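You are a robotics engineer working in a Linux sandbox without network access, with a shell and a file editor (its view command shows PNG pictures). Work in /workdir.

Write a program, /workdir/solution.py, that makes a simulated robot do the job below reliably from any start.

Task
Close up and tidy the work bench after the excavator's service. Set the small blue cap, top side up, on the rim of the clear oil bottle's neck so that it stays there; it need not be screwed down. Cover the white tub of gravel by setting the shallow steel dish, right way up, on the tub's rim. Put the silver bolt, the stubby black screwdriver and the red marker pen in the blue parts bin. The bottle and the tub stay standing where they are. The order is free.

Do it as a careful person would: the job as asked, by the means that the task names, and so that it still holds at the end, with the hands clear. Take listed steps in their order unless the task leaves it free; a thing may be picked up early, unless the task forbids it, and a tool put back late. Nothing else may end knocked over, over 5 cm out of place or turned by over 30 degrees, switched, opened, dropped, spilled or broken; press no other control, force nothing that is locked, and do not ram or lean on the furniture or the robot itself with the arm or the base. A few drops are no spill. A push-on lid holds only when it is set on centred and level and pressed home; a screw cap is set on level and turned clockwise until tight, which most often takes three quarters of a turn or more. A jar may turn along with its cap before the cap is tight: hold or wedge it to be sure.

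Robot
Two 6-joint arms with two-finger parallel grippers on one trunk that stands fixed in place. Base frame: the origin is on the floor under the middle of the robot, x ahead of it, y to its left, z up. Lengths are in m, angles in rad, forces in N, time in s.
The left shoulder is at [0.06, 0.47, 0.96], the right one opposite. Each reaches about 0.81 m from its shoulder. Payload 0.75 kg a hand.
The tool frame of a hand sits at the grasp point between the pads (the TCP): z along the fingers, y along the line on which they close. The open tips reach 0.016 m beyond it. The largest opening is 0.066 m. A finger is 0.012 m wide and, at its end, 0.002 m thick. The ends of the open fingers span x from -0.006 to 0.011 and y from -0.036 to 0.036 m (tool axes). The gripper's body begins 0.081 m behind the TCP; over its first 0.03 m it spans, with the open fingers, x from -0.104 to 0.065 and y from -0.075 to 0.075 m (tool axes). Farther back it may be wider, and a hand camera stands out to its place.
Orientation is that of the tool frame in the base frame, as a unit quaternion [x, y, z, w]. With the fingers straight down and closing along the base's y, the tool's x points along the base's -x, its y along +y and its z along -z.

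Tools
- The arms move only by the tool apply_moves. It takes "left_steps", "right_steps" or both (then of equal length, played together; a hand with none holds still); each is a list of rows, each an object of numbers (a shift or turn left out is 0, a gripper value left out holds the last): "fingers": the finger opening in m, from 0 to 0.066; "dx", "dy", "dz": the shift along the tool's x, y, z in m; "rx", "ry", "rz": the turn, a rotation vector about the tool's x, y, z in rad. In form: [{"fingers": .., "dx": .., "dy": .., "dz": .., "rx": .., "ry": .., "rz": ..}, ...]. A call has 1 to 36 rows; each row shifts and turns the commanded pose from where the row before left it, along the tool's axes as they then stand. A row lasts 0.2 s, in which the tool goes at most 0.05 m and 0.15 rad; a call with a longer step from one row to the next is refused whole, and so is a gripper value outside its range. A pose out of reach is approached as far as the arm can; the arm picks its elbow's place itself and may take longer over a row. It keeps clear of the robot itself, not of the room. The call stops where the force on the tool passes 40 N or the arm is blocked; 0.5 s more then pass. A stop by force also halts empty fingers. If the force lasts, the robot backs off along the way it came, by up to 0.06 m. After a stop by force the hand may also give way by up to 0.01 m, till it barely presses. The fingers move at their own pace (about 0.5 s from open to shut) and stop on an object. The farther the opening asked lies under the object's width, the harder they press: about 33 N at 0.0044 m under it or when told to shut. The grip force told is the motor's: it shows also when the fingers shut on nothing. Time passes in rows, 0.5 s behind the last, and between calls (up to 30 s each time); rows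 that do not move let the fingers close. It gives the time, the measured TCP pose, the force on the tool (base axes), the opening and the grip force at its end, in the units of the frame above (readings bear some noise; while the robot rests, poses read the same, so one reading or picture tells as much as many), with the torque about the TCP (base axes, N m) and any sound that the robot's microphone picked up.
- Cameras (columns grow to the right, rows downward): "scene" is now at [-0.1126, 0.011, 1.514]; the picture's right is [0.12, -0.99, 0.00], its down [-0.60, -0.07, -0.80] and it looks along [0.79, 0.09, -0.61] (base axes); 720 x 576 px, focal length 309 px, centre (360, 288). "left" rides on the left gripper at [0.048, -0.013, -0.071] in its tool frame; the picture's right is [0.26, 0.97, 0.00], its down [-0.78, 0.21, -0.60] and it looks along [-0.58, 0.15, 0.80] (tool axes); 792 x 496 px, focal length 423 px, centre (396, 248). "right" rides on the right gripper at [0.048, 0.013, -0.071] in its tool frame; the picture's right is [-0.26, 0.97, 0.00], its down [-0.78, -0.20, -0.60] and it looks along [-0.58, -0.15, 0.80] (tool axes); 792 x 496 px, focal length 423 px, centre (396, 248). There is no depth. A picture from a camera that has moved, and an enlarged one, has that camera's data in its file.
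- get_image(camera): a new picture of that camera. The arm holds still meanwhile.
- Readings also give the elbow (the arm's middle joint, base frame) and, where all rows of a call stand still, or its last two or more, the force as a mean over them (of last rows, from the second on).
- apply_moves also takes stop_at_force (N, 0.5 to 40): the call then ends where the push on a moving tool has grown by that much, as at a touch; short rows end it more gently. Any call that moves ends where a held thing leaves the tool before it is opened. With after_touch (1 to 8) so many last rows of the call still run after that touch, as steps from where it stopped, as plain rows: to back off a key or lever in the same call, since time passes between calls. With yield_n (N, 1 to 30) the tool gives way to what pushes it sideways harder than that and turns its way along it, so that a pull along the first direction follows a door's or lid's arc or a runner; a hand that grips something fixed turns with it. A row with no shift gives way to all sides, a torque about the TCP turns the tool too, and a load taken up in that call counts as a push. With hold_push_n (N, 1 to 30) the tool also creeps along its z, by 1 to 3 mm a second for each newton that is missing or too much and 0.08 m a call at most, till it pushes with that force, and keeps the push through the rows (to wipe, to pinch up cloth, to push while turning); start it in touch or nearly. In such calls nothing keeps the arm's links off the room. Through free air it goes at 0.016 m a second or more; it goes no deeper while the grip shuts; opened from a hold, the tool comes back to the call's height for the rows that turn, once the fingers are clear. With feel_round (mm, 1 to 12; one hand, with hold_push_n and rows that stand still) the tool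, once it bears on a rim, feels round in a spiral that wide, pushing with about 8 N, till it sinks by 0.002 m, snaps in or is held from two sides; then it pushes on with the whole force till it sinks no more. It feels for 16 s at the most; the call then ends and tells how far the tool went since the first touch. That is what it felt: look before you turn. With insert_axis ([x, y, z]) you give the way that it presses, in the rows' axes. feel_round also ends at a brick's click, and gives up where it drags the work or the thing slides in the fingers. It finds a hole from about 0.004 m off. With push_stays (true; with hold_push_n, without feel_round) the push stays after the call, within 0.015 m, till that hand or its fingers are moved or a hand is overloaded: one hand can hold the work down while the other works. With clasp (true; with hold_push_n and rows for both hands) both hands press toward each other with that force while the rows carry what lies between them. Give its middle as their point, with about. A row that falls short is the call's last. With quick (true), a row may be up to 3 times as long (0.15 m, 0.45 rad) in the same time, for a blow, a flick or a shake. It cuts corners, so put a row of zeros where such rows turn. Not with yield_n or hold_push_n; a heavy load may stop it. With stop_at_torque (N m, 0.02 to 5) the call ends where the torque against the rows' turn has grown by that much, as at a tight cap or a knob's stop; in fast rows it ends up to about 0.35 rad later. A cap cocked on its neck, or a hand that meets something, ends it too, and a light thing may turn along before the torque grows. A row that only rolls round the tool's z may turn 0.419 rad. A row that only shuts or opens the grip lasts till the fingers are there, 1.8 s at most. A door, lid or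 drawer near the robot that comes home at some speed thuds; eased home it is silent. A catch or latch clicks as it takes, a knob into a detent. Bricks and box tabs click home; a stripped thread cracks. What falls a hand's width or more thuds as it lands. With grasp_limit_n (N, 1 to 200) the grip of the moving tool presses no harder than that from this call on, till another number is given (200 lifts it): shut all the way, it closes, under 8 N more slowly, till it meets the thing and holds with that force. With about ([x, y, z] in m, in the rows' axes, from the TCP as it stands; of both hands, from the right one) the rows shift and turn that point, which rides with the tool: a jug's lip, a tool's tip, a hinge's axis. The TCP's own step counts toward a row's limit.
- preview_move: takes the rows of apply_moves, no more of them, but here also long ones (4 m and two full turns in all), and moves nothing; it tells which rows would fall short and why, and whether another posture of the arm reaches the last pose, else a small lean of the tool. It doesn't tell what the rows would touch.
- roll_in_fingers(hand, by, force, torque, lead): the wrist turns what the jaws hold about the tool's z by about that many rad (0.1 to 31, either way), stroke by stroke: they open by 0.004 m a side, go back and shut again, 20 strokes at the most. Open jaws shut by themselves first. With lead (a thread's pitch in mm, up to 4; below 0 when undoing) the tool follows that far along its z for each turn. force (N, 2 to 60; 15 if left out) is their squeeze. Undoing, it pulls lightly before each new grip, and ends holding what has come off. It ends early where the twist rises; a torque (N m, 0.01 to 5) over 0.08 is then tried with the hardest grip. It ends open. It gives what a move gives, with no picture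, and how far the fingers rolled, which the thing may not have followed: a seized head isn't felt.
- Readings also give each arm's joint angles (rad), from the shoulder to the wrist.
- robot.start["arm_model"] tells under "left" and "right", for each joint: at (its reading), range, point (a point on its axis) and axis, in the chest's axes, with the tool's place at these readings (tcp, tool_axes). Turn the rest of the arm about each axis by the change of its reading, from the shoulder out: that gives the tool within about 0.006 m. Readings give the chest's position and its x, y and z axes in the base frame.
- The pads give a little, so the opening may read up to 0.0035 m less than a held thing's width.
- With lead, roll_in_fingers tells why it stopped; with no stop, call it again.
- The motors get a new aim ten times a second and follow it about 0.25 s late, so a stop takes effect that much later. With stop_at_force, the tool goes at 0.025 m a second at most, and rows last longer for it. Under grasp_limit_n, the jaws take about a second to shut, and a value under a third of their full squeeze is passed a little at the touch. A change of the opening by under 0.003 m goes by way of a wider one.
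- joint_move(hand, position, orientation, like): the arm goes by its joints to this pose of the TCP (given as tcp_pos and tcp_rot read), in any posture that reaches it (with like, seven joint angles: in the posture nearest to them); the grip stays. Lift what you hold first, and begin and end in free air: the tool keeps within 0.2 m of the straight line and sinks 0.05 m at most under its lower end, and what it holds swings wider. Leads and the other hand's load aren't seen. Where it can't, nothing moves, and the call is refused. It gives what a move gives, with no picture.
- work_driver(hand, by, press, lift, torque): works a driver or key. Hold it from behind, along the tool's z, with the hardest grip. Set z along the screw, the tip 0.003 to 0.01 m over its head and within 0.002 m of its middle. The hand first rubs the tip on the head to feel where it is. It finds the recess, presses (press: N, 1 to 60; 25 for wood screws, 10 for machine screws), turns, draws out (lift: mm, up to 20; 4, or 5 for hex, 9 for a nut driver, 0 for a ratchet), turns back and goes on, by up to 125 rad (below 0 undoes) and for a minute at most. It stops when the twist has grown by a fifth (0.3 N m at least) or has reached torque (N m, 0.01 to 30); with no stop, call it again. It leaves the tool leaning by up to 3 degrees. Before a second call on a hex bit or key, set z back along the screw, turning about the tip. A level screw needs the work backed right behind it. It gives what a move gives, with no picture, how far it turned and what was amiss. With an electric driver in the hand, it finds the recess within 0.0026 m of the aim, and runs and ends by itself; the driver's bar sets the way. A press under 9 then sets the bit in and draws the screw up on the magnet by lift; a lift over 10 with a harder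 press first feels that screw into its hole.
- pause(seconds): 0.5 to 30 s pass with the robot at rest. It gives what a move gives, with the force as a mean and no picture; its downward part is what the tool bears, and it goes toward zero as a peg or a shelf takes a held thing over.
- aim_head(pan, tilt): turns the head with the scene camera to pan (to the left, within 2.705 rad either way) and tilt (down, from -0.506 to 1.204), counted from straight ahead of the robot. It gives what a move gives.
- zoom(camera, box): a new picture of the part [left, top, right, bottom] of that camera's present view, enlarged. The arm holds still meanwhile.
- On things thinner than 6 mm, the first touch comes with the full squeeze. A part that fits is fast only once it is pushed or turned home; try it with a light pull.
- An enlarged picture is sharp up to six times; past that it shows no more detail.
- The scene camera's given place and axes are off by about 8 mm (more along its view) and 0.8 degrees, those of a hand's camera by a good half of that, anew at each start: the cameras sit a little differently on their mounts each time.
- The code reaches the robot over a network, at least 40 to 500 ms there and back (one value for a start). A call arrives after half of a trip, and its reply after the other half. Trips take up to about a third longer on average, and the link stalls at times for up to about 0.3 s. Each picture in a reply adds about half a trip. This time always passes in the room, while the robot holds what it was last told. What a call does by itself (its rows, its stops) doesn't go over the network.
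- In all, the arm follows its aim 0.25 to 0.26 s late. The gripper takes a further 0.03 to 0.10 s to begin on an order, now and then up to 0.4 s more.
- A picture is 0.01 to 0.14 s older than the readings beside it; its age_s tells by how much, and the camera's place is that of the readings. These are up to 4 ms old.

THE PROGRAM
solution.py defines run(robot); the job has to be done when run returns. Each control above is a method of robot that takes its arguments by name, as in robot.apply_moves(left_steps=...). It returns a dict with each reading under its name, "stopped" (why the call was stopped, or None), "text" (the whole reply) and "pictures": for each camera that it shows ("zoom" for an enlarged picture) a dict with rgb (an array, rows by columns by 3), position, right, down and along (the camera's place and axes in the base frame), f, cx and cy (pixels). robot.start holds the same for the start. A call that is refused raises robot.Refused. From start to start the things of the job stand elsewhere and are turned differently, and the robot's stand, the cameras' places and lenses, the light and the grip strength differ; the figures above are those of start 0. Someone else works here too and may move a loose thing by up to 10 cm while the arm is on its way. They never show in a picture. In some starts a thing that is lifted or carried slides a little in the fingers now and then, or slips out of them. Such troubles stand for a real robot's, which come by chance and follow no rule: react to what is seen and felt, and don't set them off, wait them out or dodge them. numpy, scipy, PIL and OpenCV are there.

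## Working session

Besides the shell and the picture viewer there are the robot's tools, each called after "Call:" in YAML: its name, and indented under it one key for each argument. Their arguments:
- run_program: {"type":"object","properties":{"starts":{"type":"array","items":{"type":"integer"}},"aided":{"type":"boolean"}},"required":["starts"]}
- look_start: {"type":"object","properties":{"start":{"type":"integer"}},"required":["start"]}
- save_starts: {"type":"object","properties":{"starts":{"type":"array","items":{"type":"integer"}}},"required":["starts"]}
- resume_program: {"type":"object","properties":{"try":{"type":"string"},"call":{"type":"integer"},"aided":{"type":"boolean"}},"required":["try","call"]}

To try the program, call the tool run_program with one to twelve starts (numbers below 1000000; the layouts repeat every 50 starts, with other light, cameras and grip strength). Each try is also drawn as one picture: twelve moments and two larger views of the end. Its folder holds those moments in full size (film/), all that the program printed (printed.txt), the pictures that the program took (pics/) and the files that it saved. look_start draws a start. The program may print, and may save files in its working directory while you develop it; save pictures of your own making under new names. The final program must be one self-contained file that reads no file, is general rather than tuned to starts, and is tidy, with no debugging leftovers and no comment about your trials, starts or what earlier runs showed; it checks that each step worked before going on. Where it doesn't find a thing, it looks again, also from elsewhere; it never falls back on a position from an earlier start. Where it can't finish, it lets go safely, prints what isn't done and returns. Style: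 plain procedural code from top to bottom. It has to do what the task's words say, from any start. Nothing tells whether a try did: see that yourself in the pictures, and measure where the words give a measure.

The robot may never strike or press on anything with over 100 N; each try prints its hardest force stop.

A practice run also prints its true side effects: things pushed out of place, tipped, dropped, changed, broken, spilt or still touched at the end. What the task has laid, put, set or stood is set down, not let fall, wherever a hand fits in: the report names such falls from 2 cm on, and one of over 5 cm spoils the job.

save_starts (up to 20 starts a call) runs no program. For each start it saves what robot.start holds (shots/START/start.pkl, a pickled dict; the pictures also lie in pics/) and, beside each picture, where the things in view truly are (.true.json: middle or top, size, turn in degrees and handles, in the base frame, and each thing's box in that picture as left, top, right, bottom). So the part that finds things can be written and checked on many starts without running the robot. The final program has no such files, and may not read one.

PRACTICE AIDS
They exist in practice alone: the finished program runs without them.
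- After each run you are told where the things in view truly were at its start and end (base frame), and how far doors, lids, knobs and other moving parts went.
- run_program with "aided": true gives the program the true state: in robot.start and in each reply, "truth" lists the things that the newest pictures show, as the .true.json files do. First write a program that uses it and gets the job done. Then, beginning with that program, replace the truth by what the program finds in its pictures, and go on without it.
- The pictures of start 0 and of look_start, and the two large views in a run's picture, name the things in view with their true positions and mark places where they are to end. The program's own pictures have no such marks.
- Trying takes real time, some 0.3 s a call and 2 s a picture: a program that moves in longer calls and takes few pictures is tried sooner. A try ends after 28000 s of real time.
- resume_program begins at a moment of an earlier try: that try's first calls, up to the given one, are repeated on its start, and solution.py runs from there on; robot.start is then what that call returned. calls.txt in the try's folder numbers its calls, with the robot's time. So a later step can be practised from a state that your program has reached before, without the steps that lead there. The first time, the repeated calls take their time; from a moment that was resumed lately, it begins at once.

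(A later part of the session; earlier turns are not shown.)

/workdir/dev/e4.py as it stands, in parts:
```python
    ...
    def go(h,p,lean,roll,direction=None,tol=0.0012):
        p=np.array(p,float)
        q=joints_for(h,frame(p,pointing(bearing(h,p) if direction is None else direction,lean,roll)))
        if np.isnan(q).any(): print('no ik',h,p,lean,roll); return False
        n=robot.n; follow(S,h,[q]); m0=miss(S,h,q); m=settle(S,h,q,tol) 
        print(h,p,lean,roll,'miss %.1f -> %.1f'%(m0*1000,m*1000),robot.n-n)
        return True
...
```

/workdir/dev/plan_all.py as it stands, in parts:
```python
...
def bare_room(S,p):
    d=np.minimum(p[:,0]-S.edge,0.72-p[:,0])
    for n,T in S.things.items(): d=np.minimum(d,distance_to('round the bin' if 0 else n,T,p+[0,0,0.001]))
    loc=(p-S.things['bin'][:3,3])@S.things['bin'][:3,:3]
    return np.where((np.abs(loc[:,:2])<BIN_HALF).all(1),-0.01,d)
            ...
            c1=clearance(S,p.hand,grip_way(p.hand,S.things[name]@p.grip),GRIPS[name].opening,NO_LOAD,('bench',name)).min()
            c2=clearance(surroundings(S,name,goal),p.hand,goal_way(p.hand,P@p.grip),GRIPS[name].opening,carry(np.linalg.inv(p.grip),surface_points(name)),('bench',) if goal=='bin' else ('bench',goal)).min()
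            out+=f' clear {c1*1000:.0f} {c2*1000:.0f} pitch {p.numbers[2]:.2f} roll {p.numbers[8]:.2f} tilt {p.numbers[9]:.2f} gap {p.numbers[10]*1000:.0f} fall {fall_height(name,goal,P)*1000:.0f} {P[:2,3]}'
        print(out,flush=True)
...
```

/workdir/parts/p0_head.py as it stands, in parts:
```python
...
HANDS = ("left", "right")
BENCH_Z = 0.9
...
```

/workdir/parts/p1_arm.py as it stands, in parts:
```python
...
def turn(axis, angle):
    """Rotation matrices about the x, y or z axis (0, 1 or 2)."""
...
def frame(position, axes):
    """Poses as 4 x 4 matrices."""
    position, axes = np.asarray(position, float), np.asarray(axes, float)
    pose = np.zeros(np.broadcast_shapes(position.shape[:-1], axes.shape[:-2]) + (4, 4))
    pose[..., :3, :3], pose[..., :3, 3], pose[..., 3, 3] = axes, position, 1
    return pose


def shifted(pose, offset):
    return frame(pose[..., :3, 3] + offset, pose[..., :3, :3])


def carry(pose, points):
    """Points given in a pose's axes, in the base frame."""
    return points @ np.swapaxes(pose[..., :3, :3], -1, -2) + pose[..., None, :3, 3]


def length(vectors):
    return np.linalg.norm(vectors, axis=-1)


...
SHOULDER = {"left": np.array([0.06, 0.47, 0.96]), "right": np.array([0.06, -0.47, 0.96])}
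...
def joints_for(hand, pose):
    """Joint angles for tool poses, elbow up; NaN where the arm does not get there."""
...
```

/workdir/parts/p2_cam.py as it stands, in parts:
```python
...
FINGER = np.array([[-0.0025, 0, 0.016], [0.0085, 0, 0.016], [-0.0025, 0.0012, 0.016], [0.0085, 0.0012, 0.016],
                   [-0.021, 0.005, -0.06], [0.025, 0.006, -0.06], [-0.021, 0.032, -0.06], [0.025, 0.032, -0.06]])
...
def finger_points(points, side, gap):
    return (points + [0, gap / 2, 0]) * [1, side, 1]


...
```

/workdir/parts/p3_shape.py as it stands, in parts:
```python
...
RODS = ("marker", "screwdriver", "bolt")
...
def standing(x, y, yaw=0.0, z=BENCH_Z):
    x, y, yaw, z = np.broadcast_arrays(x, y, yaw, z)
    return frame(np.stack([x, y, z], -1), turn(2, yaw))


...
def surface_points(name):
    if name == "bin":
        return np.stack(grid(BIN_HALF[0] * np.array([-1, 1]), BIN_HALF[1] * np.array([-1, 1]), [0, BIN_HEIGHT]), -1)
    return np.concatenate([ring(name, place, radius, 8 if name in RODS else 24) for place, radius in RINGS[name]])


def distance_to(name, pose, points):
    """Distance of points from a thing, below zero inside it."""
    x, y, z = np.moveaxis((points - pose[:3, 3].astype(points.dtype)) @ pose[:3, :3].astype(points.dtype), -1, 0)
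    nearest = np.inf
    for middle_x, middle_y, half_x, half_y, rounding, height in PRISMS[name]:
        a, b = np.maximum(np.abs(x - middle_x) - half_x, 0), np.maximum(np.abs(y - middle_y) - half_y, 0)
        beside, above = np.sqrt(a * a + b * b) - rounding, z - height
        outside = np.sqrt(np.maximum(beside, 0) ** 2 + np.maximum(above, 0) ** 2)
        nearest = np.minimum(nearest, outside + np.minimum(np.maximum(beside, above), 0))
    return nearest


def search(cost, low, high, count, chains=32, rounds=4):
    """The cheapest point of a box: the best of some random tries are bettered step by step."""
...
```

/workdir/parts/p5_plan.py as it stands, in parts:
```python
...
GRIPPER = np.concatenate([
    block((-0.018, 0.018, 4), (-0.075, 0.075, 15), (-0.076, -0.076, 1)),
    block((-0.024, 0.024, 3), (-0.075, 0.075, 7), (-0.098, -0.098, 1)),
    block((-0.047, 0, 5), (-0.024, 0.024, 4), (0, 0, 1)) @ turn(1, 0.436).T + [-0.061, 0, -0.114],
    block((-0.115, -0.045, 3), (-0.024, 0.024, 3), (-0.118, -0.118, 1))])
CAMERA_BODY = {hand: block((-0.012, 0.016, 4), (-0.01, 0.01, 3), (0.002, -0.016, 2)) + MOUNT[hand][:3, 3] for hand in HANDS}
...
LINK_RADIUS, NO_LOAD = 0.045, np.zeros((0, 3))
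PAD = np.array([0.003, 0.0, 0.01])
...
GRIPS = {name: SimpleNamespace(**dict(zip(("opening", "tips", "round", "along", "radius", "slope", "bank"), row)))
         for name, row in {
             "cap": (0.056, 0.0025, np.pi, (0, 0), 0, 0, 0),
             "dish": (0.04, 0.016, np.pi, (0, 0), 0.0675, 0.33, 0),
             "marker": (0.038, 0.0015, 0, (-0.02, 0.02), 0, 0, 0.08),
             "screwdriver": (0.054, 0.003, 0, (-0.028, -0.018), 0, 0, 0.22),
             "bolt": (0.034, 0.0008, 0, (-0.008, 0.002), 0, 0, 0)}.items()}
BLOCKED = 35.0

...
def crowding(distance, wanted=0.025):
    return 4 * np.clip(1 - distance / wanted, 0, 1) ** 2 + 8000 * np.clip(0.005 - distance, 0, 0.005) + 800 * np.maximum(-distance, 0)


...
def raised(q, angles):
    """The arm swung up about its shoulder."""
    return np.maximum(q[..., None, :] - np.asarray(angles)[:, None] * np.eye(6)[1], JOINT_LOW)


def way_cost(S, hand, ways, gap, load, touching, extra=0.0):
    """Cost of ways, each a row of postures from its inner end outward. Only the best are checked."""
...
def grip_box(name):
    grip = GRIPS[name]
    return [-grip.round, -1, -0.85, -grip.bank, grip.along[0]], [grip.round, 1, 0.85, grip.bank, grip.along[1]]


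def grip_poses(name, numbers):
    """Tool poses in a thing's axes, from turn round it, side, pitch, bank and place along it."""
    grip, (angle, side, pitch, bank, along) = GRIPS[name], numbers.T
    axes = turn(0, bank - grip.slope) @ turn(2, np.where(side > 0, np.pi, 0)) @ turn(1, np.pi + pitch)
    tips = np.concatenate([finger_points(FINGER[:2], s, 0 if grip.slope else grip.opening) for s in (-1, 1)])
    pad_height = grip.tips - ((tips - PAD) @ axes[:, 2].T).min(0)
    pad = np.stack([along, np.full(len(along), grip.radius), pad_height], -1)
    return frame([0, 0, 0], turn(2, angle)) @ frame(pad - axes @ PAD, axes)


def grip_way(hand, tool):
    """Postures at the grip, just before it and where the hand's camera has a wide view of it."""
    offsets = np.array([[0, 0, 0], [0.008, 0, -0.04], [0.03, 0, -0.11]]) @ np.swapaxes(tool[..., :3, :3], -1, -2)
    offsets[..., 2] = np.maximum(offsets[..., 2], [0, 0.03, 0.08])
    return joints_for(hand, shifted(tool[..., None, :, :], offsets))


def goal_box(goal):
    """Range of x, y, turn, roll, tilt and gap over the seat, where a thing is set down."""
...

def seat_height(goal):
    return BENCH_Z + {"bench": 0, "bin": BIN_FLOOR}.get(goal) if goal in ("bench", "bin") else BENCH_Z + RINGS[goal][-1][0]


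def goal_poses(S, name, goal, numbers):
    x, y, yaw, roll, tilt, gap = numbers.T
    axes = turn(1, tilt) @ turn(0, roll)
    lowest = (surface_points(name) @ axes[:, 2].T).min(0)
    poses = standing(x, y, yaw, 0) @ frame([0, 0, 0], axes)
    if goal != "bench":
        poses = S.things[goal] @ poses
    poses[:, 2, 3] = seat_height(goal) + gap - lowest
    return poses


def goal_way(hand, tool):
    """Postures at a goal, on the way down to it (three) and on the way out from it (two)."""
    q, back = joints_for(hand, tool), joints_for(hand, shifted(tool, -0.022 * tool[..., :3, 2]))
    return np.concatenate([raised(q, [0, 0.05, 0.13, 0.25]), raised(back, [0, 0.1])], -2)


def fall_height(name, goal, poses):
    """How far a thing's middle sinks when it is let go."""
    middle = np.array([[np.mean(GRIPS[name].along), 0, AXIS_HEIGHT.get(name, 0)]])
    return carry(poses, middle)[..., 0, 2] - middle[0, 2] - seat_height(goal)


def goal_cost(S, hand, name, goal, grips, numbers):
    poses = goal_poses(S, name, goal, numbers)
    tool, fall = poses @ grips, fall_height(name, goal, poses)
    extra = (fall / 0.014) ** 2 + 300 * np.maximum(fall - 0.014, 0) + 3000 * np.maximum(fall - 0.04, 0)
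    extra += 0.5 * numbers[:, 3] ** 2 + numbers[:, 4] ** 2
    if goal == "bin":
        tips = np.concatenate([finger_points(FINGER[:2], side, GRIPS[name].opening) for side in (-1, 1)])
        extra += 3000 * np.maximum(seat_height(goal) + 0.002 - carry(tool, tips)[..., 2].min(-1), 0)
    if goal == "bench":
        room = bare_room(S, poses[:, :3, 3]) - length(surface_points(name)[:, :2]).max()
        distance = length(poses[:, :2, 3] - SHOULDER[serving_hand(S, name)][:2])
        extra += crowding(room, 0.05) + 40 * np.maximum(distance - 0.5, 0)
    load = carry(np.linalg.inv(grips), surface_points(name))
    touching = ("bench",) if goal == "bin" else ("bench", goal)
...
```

View /workdir/view/m.png

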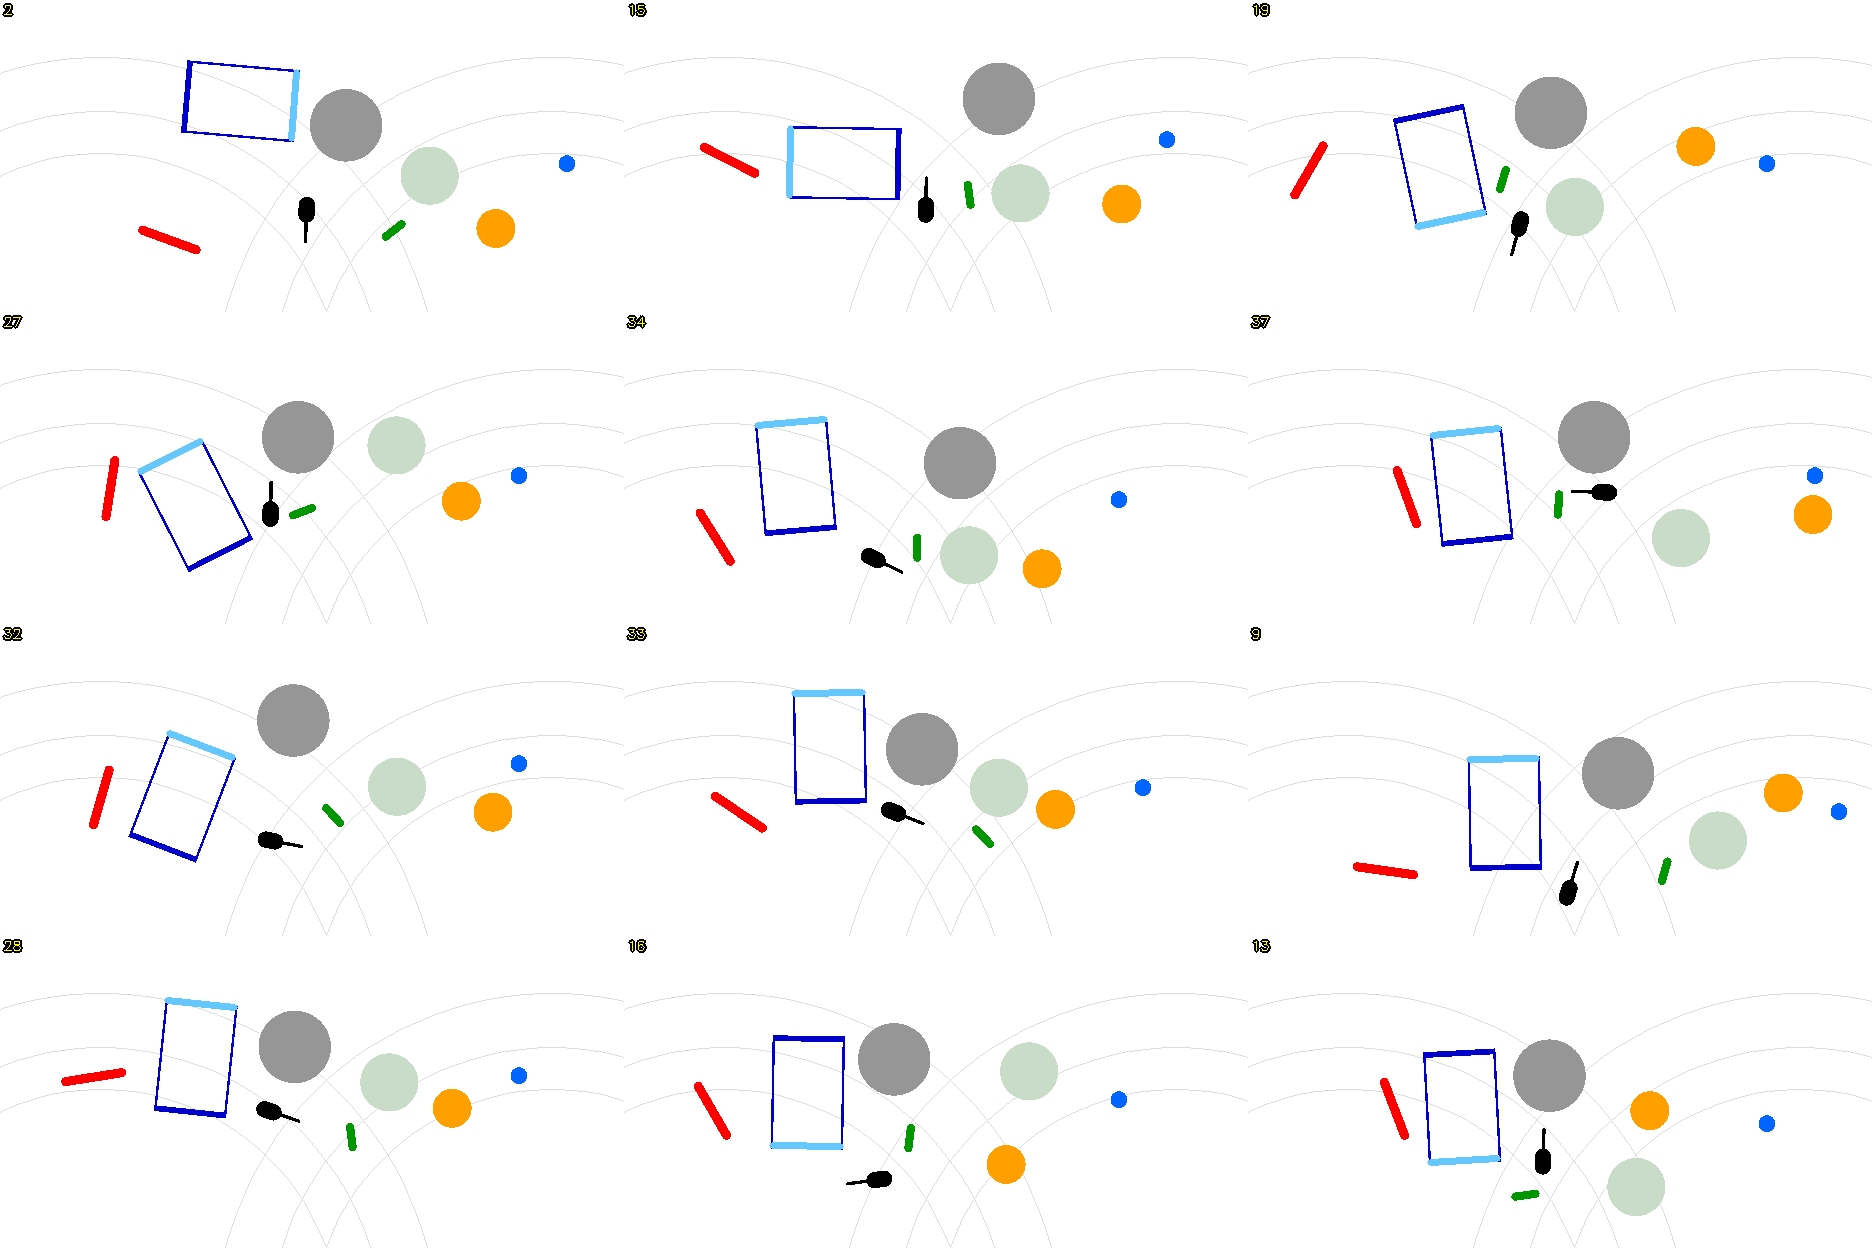

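```bash
cd /workdir; python3 - <<'E'
s=open('parts/p5_plan.py').read()
s=s[:s.index('def seat_height')]+'''def seat_height(goal):
    return BENCH_Z + (0 if goal == "bench" else BIN_FLOOR if goal == "bin" else RINGS[goal][-1][0])


def goal_poses(S, name, goal, numbers):
    x, y, yaw, roll, tilt, gap = numbers.T
    axes = turn(1, tilt) @ turn(0, roll)
    poses = standing(x, y, yaw) @ frame([0, 0, 0], axes)
    if goal != "bench":
        poses = S.things[goal] @ poses
    poses[:, 2, 3] = seat_height(goal) + gap - (surface_points(name) @ axes[:, 2].T).min(0)
    return poses


def goal_way(hand, tool):
    """Postures at a goal, on the way down to it (three) and on the way out from it (two)."""
    q, back = joints_for(hand, tool), joints_for(hand, shifted(tool, -0.022 * tool[..., :3, 2]))
    return np.concatenate([raised(q, [0, 0.05, 0.13, 0.25]), raised(back, [0, 0.1])], -2)


def fall_height(name, goal, poses):
    """How far a thing's middle sinks when it is let go."""
    middle = np.array([[np.mean(GRIPS[name].along), 0, AXIS_HEIGHT.get(name, 0)]])
    return carry(poses, middle)[..., 0, 2] - middle[0, 2] - seat_height(goal)


def without(S, name):
    return SimpleNamespace(things={other: pose for other, pose in S.things.items() if other != name})


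def goal_cost(S, hand, name, goal, grips, numbers):
    poses = goal_poses(S, name, goal, numbers)
    tool, extra = poses @ grips, 0.5 * numbers[:, 3] ** 2 + numbers[:, 4] ** 2
    if goal == "bin":
        fall = fall_height(name, goal, poses)
        extra += (fall / 0.014) ** 2 + 300 * np.maximum(fall - 0.014, 0) + 3000 * np.maximum(fall - 0.04, 0)
        tips = np.concatenate([finger_points(FINGER[:2], side, GRIPS[name].opening) for side in (-1, 1)])
        extra += 3000 * np.maximum(seat_height(goal) + 0.002 - carry(tool, tips)[..., 2].min(-1), 0)
        body = carry(tool, np.r_[GRIPPER[::3], CAMERA_BODY[hand][::3]])
        extra += 200 * np.maximum(-distance_to("round the bin", S.things["bin"], body).min(-1), 0)
    if goal == "bench":
        extra += crowding(bare_room(S, poses[:, :3, 3]) - length(surface_points(name)[:, :2]).max(), 0.04)
    load = carry(np.linalg.inv(grips), surface_points(name))
    touching = ("bench",) if goal == "bin" else ("bench", goal)
    return way_cost(without(S, name), hand, goal_way(hand, tool), GRIPS[name].opening, load, touching, extra)


def plan_transfer(S, hand, name, goal, pick=True, then=None):
    """The best grip and place for taking a thing to a goal, from where another transfer may go on."""
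    opening, touching = GRIPS[name].opening, ("bench", name)

    def cost(numbers):
        grips, poses = grip_poses(name, numbers[:, :5]), goal_poses(S, name, goal, numbers[:, 5:])
        total = 20 * numbers[:, 3] ** 2 + 0 * joints_for(hand, poses @ grips)[:, 0]
        if then:
            total = way_cost(without(S, name), then.hand, grip_way(then.hand, poses @ then.grip), opening, NO_LOAD, touching, total)
        if pick:
            total = way_cost(S, hand, grip_way(hand, S.things[name] @ grips), opening, NO_LOAD, touching, total)
        fit = np.isfinite(total)
        total[fit] += goal_cost(S, hand, name, goal, grips[fit], numbers[fit, 5:])
        return np.nan_to_num(total, nan=np.inf, posinf=np.inf)

    numbers, total = search(cost, *(a + b for a, b in zip(grip_box(name), goal_box(goal))), 20000)
    return SimpleNamespace(hand=hand, goal=goal, cost=total, grip=grip_poses(name, numbers[None, :5])[0], numbers=numbers,
                           target=goal_poses(S, name, goal, numbers[None, 5:])[0])


def choose_transfer(S, name):
    """Straight to the goal if that goes well, or else by way of a free spot on the bench."""
    goal = GOALS[name]
    hands = sorted(HANDS, key=lambda hand: length(S.things[goal][:2, 3] - SHOULDER[hand][:2]))
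    plans = [plan_transfer(S, hands[0], name, goal)]
    if plans[0].cost > (8 if goal == "bin" else 1):
        plans.append(plan_transfer(S, hands[1], name, goal))
    if min(plan.cost for plan in plans) > 8:
        ideal = plan_transfer(S, hands[0], name, goal, pick=False)
        for hand in hands:
            plans.append(plan_transfer(S, hand, name, "bench", then=ideal))
            plans[-1].cost += 3 + ideal.cost
    return min(plans, key=lambda plan: plan.cost)
'''
s=s.replace('"marker": (0.038, 0.0015, 0, (-0.02, 0.02), 0, 0, 0.08)','"marker": (0.034, 0.001, 0, (-0.02, 0.02), 0, 0, 0.36)')
s=s.replace('(0.054, 0.003, 0, (-0.028, -0.018), 0, 0, 0.22)','(0.05, 0.002, 0, (-0.028, -0.018), 0, 0, 0.42)')
s=s.replace('(0.034, 0.0008, 0, (-0.008, 0.002), 0, 0, 0)','(0.026, 0.0005, 0, (-0.008, 0.002), 0, 0, 0.33)')
s=s.replace('BLOCKED = 35.0','BLOCKED = 45.0')
open('parts/p5_plan.py','w').write(s)
E
sed -i 's/surroundings(S,name,goal)/without(S,name)/; s/pitch {p.numbers\[2\]:.2f}/pitch {p.numbers[2]:.2f} bank {p.numbers[3]:.2f}/' dev/plan_all.py
(OMP_NUM_THREADS=1 python3 dev/plan_all.py 2 15 19 27 34 37 0 36 38 > /tmp/a.txt 2>&1 &  OMP_NUM_THREADS=1 python3 dev/plan_all.py 32 33 9 28 16 13 30 25 > /tmp/b.txt 2>&1; wait); cat /tmp/a.txt /tmp/b.txt | awk '($3>3) || /missing|bench|rror|inf/'
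```

```text
 2 marker         48.1 left  bin    t=11.6 clear 71 0 pitch 0.23 bank -0.16 roll 0.16 tilt 0.10 gap 7 fall 14 [0.616  0.2416]
 2 screwdriver    47.9 left  bin    t=11.8 clear 38 0 pitch -0.48 bank 0.02 roll -0.02 tilt -0.56 gap 7 fall 14 [0.6169 0.2614]
 2 bolt           50.6 left  bin    t=10.1 clear 30 0 pitch -0.69 bank -0.09 roll 0.16 tilt -0.47 gap 2 fall 15 [0.6187 0.2816]
15 bolt            3.4 left  bin    t=3.5 clear 18 17 pitch -0.38 bank -0.26 roll -0.01 tilt 0.30 gap 2 fall 10 [0.521  0.2849]
19 bolt           43.1 left  bench  t=10.2 clear 1 25 pitch -0.17 bank -0.33 roll 0.00 tilt 0.00 gap 0 fall 2 [0.5344 0.45  ]
27 marker          3.6 left  bin    t=4.0 clear 22 8 pitch -0.37 bank 0.17 roll 0.13 tilt -0.15 gap 2 fall 12 [0.4824 0.2773]
27 screwdriver    29.1 left  bin    t=11.6 clear 6 3 pitch -0.25 bank 0.41 roll -0.57 tilt 0.20 gap 6 fall 8 [0.5484 0.2689]
34 bolt            3.4 left  bin    t=3.4 clear 18 14 pitch -0.21 bank -0.18 roll 0.60 tilt 0.03 gap 10 fall 12 [0.4654 0.3026]
37 marker          5.4 left  bin    t=3.5 clear 15 7 pitch 0.03 bank -0.30 roll 0.38 tilt 0.00 gap 11 fall 11 [0.5311 0.2011]
37 screwdriver     6.9 left  bin    t=3.2 clear 7 14 pitch -0.57 bank -0.31 roll 0.60 tilt -0.51 gap 6 fall 11 [0.4633 0.2271]
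37 cap             3.1 right bottle t=2.4 clear 6 82 pitch 0.48 bank 0.00 roll 0.00 tilt 0.00 gap 0 fall 0 [ 0.459 -0.496]
 0 marker          3.8 left  bin    t=3.7 clear 17 7 pitch -0.26 bank 0.21 roll -0.02 tilt -0.00 gap 4 fall 4 [0.4538 0.2508]
 0 screwdriver     6.7 left  bin    t=3.0 clear 13 8 pitch 0.16 bank 0.35 roll -0.17 tilt -0.10 gap 13 fall 13 [0.4155 0.289 ]
36 marker          4.4 left  bin    t=3.9 clear 60 6 pitch 0.02 bank 0.08 roll -0.47 tilt 0.12 gap 7 fall 15 [0.6876 0.318 ]
36 bolt            4.0 left  bin    t=3.3 clear 39 11 pitch 0.27 bank -0.13 roll 0.18 tilt 0.22 gap 9 fall 14 [0.6253 0.3423]
38 marker         12.3 left  bin    t=10.7 clear 63 4 pitch -0.10 bank -0.08 roll 0.55 tilt -0.05 gap 4 fall 7 [0.7137 0.3098]
38 screwdriver     5.6 left  bin    t=3.0 clear 43 5 pitch -0.19 bank 0.12 roll 0.03 tilt -0.27 gap 13 fall 15 [0.6589 0.3311]
38 bolt            6.8 left  bin    t=3.5 clear 51 5 pitch 0.47 bank -0.10 roll -0.09 tilt 0.45 gap 7 fall 19 [0.6225 0.2833]
32 bolt            5.5 left  bin    t=2.7 clear 49 10 pitch -0.00 bank -0.33 roll 0.02 tilt 0.05 gap 13 fall 14 [0.4775 0.346 ]
32 dish            8.5 left  bench  t=6.7 clear 35 17 pitch -0.66 bank 0.00 roll 0.00 tilt 0.00 gap 0 fall 0 [0.4733 0.0162]
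33 marker          3.5 left  bin    t=3.7 clear 56 8 pitch -0.25 bank -0.05 roll 0.52 tilt 0.00 gap 13 fall 13 [0.6663 0.2623]
33 screwdriver     4.5 left  bin    t=3.2 clear 21 7 pitch -0.32 bank 0.20 roll -0.17 tilt -0.17 gap 11 fall 12 [0.5791 0.2371]
33 bolt            9.2 right bench  t=7.2 clear 23 44 pitch -0.54 bank 0.01 roll 0.00 tilt 0.00 gap 0 fall 2 [0.4656 0.022 ]
33 bolt            4.9 left  bin    t=3.3 clear 46 6 pitch -0.58 bank 0.18 roll -0.28 tilt -0.08 gap 9 fall 13 [0.6535 0.2185]
 9 bolt            4.9 right bench  t=11.0 clear 24 39 pitch -0.10 bank 0.00 roll 0.00 tilt 0.00 gap 0 fall 2 [ 0.3757 -0.0671]
28 screwdriver     4.5 left  bin    t=3.3 clear 19 8 pitch 0.11 bank 0.22 roll 0.15 tilt -0.14 gap 13 fall 14 [0.6584 0.2294]
28 bolt            9.4 left  bin    t=11.7 clear 47 5 pitch -0.54 bank -0.20 roll 0.18 tilt 0.21 gap 17 fall 22 [0.6114 0.2469]
28 dish            8.9 left  bench  t=6.0 clear 29 19 pitch -0.53 bank 0.00 roll 0.00 tilt 0.00 gap 0 fall 0 [0.4907 0.0257]
16 dish            6.0 left  bench  t=6.3 clear 48 17 pitch -0.47 bank 0.00 roll 0.00 tilt 0.00 gap 0 fall 0 [0.4265 0.1211]
13 marker          4.2 left  bin    t=3.7 clear 18 9 pitch 0.06 bank -0.28 roll 0.28 tilt -0.10 gap 2 fall 9 [0.5008 0.2382]
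30 bolt            4.0 left  bin    t=3.6 clear 53 7 pitch -0.19 bank -0.13 roll -0.21 tilt 0.08 gap 13 fall 14 [0.5129 0.3092]
30 dish            3.8 left  bench  t=6.4 clear 32 33 pitch -0.03 bank 0.00 roll 0.00 tilt 0.00 gap 0 fall 0 [ 0.4834 -0.004 ]
25 dish           12.8 left  bench  t=4.5 clear 8 50 pitch -0.54 bank 0.00 roll 0.00 tilt 0.00 gap 0 fall 0 [0.4115 0.0867]
```

```bash
cd /workdir; python3 - <<'E'
s=open('parts/p3_shape.py').read()
s=s.replace('''    """Distance of points from a thing, below zero inside it."""''','''    """Distance of points from a thing; in it or next to it, the deeper the farther below zero."""''')
s=s.replace('''        outside = np.sqrt(np.maximum(beside, 0) ** 2 + np.maximum(above, 0) ** 2)
        nearest = np.minimum(nearest, outside + np.minimum(np.maximum(beside, above), 0))
''','''        outside = np.sqrt(np.maximum(beside, 0) ** 2 + np.maximum(above, 0) ** 2)
        nearest = np.minimum(nearest, np.where(beside < 0.003, np.maximum(above, 0.3 * above), outside))
''')
open('parts/p3_shape.py','w').write(s)
s=open('parts/p5_plan.py').read()
s=s.replace('(0.034, 0.001, 0, (','(0.034, 0.001, 0.3, (').replace('(0.05, 0.002, 0, (','(0.05, 0.002, 0.3, (').replace('(0.026, 0.0005, 0, (','(0.026, 0.0005, 0.45, (')
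s=s.replace('''    return frame([0, 0, 0], turn(2, angle)) @ frame(pad - axes @ PAD, axes)''','''    return standing(along, 0, angle, 0) @ frame(pad - axes @ PAD, axes)''').replace('np.stack([along, np.full(len(along), grip.radius), pad_height], -1)','np.stack(np.broadcast_arrays(0, grip.radius, pad_height), -1)')
s=s.replace('''        grips, poses = grip_poses(name, numbers[:, :5]), goal_poses(S, name, goal, numbers[:, 5:])
        total = 20 * numbers[:, 3] ** 2 + 0 * joints_for(hand, poses @ grips)[:, 0]
''','''        skew = numbers[:, 0] * (name in RODS)
        grips, poses = grip_poses(name, numbers[:, :5]), goal_poses(S, name, goal, numbers[:, 5:])
        holds = standing(0, 0, -skew, 0) @ grips
        total = 20 * numbers[:, 3] ** 2 + 30 * skew ** 2 + 0 * joints_for(hand, poses @ holds)[:, 0]
''').replace('goal_cost(S, hand, name, goal, grips[fit]','goal_cost(S, hand, name, goal, holds[fit]')
s=s.replace("+ 800 * np.maximum(-distance, 0)","+ 3000 * np.maximum(-distance, 0)")
open('parts/p5_plan.py','w').write(s)
E
sed -i 's/pitch {p.numbers\[2\]:.2f}/skew {p.numbers[0]:.2f} pitch {p.numbers[2]:.2f}/' dev/plan_all.py
(OMP_NUM_THREADS=1 python3 dev/plan_all.py 2 15 19 27 34 37 0 36 38 > /tmp/a.txt 2>&1 &  OMP_NUM_THREADS=1 python3 dev/plan_all.py 32 33 9 28 16 13 30 25 > /tmp/b.txt 2>&1; wait); cat /tmp/a.txt /tmp/b.txt | awk '($3>4) || /missing|bench|rror|inf/'
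```

```text
 2 marker         76.1 left  bin    t=10.1 clear 64 nan skew -0.15 pitch 0.15 bank 0.35 roll -0.33 tilt 0.43 gap 13 fall 40 [0.6682 0.2132]
 2 screwdriver    19.9 left  bin    t=9.7 clear 51 nan skew -0.12 pitch 0.49 bank 0.26 roll -0.21 tilt 0.07 gap 31 fall 31 [0.6694 0.2029]
 2 bolt           56.9 left  bin    t=11.5 clear 33 -6 skew 0.22 pitch 0.57 bank 0.33 roll -0.33 tilt -0.21 gap 33 fall 40 [0.653  0.2456]
15 bolt            4.7 left  bin    t=3.5 clear 19 10 skew -0.10 pitch -0.43 bank -0.24 roll 0.00 tilt 0.43 gap 2 fall 13 [0.5263 0.2972]
19 bolt           16.5 left  bench  t=10.0 clear 4 30 skew -0.26 pitch 0.01 bank -0.26 roll 0.00 tilt 0.00 gap 0 fall 2 [0.4283 0.4485]
27 marker          5.2 left  bin    t=4.6 clear 35 -8 skew -0.16 pitch -0.53 bank 0.16 roll 0.01 tilt -0.14 gap 2 fall 12 [0.5067 0.2823]
27 screwdriver    11.3 left  bin    t=13.7 clear 5 9 skew 0.24 pitch 0.56 bank 0.37 roll -0.32 tilt 0.38 gap 2 fall 14 [0.4521 0.276 ]
27 bolt            4.2 left  bin    t=3.8 clear 50 10 skew 0.20 pitch -0.10 bank -0.18 roll -0.00 tilt 0.05 gap 12 fall 13 [0.5553 0.2794]
34 bolt            5.9 left  bin    t=4.4 clear 15 6 skew -0.12 pitch -0.16 bank -0.14 roll 0.46 tilt 0.07 gap 15 fall 16 [0.4585 0.3239]
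37 marker          5.4 left  bin    t=4.1 clear 15 3 skew -0.08 pitch 0.14 bank -0.28 roll 0.33 tilt -0.10 gap 7 fall 13 [0.4825 0.2128]
37 screwdriver     6.8 left  bin    t=3.8 clear 7 11 skew 0.13 pitch 0.61 bank -0.23 roll -0.04 tilt -0.55 gap 6 fall 12 [0.5708 0.2443]
 0 marker          4.2 left  bin    t=4.5 clear 13 5 skew 0.11 pitch -0.14 bank 0.19 roll -0.02 tilt -0.01 gap 2 fall 3 [0.4698 0.252 ]
 0 screwdriver     5.7 left  bin    t=4.1 clear 16 4 skew -0.23 pitch 0.19 bank 0.21 roll -0.39 tilt -0.11 gap 14 fall 14 [0.4226 0.2327]
36 screwdriver     8.5 left  bin    t=13.1 clear 29 3 skew -0.14 pitch -0.78 bank 0.22 roll -0.07 tilt -0.74 gap 9 fall 18 [0.6261 0.3237]
36 bolt           10.4 left  bin    t=10.3 clear 37 -2 skew 0.08 pitch -0.57 bank 0.11 roll -0.02 tilt 0.54 gap 11 fall 25 [0.5847 0.3148]
38 marker          6.6 left  bin    t=3.4 clear 44 -16 skew -0.23 pitch -0.45 bank -0.22 roll -0.25 tilt 0.18 gap 2 fall 14 [0.7085 0.3433]
38 screwdriver    11.0 left  bench  t=10.6 clear 33 25 skew 0.00 pitch 0.04 bank -0.00 roll 0.00 tilt 0.00 gap 0 fall 0 [0.4989 0.45  ]
38 screwdriver     4.6 left  bin    t=3.2 clear 18 5 skew 0.14 pitch -0.09 bank 0.06 roll 0.14 tilt -0.15 gap 7 fall 8 [0.6652 0.337 ]
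38 bolt           13.1 left  bench  t=12.6 clear 60 45 skew -0.01 pitch -0.23 bank -0.06 roll 0.00 tilt 0.00 gap 0 fall 2 [0.4985 0.1965]
38 bolt           12.6 left  bench  t=9.5 clear 25 64 skew 0.00 pitch -0.06 bank -0.01 roll 0.00 tilt 0.00 gap 0 fall 2 [0.481  0.0973]
38 bolt            9.5 left  bin    t=10.7 clear 66 3 skew -0.07 pitch -0.09 bank -0.07 roll -0.37 tilt 0.44 gap 11 fall 22 [0.7611 0.3478]
32 bolt            6.2 left  bin    t=3.1 clear 48 1 skew 0.15 pitch 0.38 bank -0.30 roll -0.05 tilt -0.41 gap 2 fall 14 [0.6037 0.3103]
32 dish            8.5 left  bench  t=6.0 clear 35 19 skew 0.89 pitch -0.67 bank 0.00 roll 0.00 tilt 0.00 gap 0 fall 0 [0.4716 0.0133]
33 marker          4.4 left  bin    t=3.4 clear 59 4 skew 0.11 pitch -0.18 bank 0.18 roll -0.17 tilt -0.03 gap 12 fall 14 [0.6025 0.2532]
33 bolt           16.0 left  bin    t=12.3 clear 12 -8 skew 0.21 pitch -0.51 bank 0.30 roll -0.37 tilt 0.58 gap 13 fall 28 [0.5603 0.2722]
 9 bolt            7.4 right bench  t=13.8 clear 24 30 skew -0.01 pitch -0.09 bank 0.01 roll 0.00 tilt 0.00 gap 0 fall 2 [ 0.3711 -0.0557]
28 screwdriver     7.2 left  bench  t=12.3 clear 23 34 skew 0.01 pitch 0.06 bank 0.12 roll 0.00 tilt 0.00 gap 0 fall 0 [0.5959 0.45  ]
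28 screwdriver     6.9 left  bench  t=12.3 clear 33 24 skew -0.00 pitch 0.13 bank -0.00 roll 0.00 tilt 0.00 gap 0 fall 0 [0.4967 0.1208]
28 screwdriver     4.8 left  bin    t=4.1 clear 18 12 skew 0.06 pitch -0.42 bank 0.27 roll -0.21 tilt -0.05 gap 14 fall 14 [0.6098 0.2666]
28 bolt           10.5 left  bin    t=14.4 clear 54 4 skew -0.19 pitch -0.46 bank -0.23 roll -0.35 tilt 0.33 gap 13 fall 22 [0.7108 0.2688]
28 dish            8.9 left  bench  t=7.0 clear 31 18 skew 1.99 pitch -0.57 bank 0.00 roll 0.00 tilt 0.00 gap 0 fall 0 [0.4911 0.0234]
16 dish            6.0 left  bench  t=7.0 clear 49 18 skew -0.93 pitch -0.42 bank 0.00 roll 0.00 tilt 0.00 gap 0 fall 0 [0.4234 0.1225]
13 marker          7.0 left  bin    t=3.8 clear 16 -3 skew 0.10 pitch -0.18 bank -0.31 roll 0.28 tilt 0.20 gap 2 fall 15 [0.4585 0.234 ]
30 screwdriver     4.1 left  bin    t=3.9 clear 22 9 skew 0.12 pitch 0.68 bank -0.13 roll -0.19 tilt -0.68 gap 4 fall 12 [0.6487 0.359 ]
30 dish            3.8 left  bench  t=6.8 clear 35 32 skew -1.57 pitch -0.06 bank 0.00 roll 0.00 tilt 0.00 gap 0 fall 0 [ 0.4835 -0.0043]
25 dish           13.6 left  bench  t=4.5 clear 5 38 skew -1.57 pitch -0.69 bank 0.00 roll 0.00 tilt 0.00 gap 0 fall 0 [0.4224 0.0368]
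```

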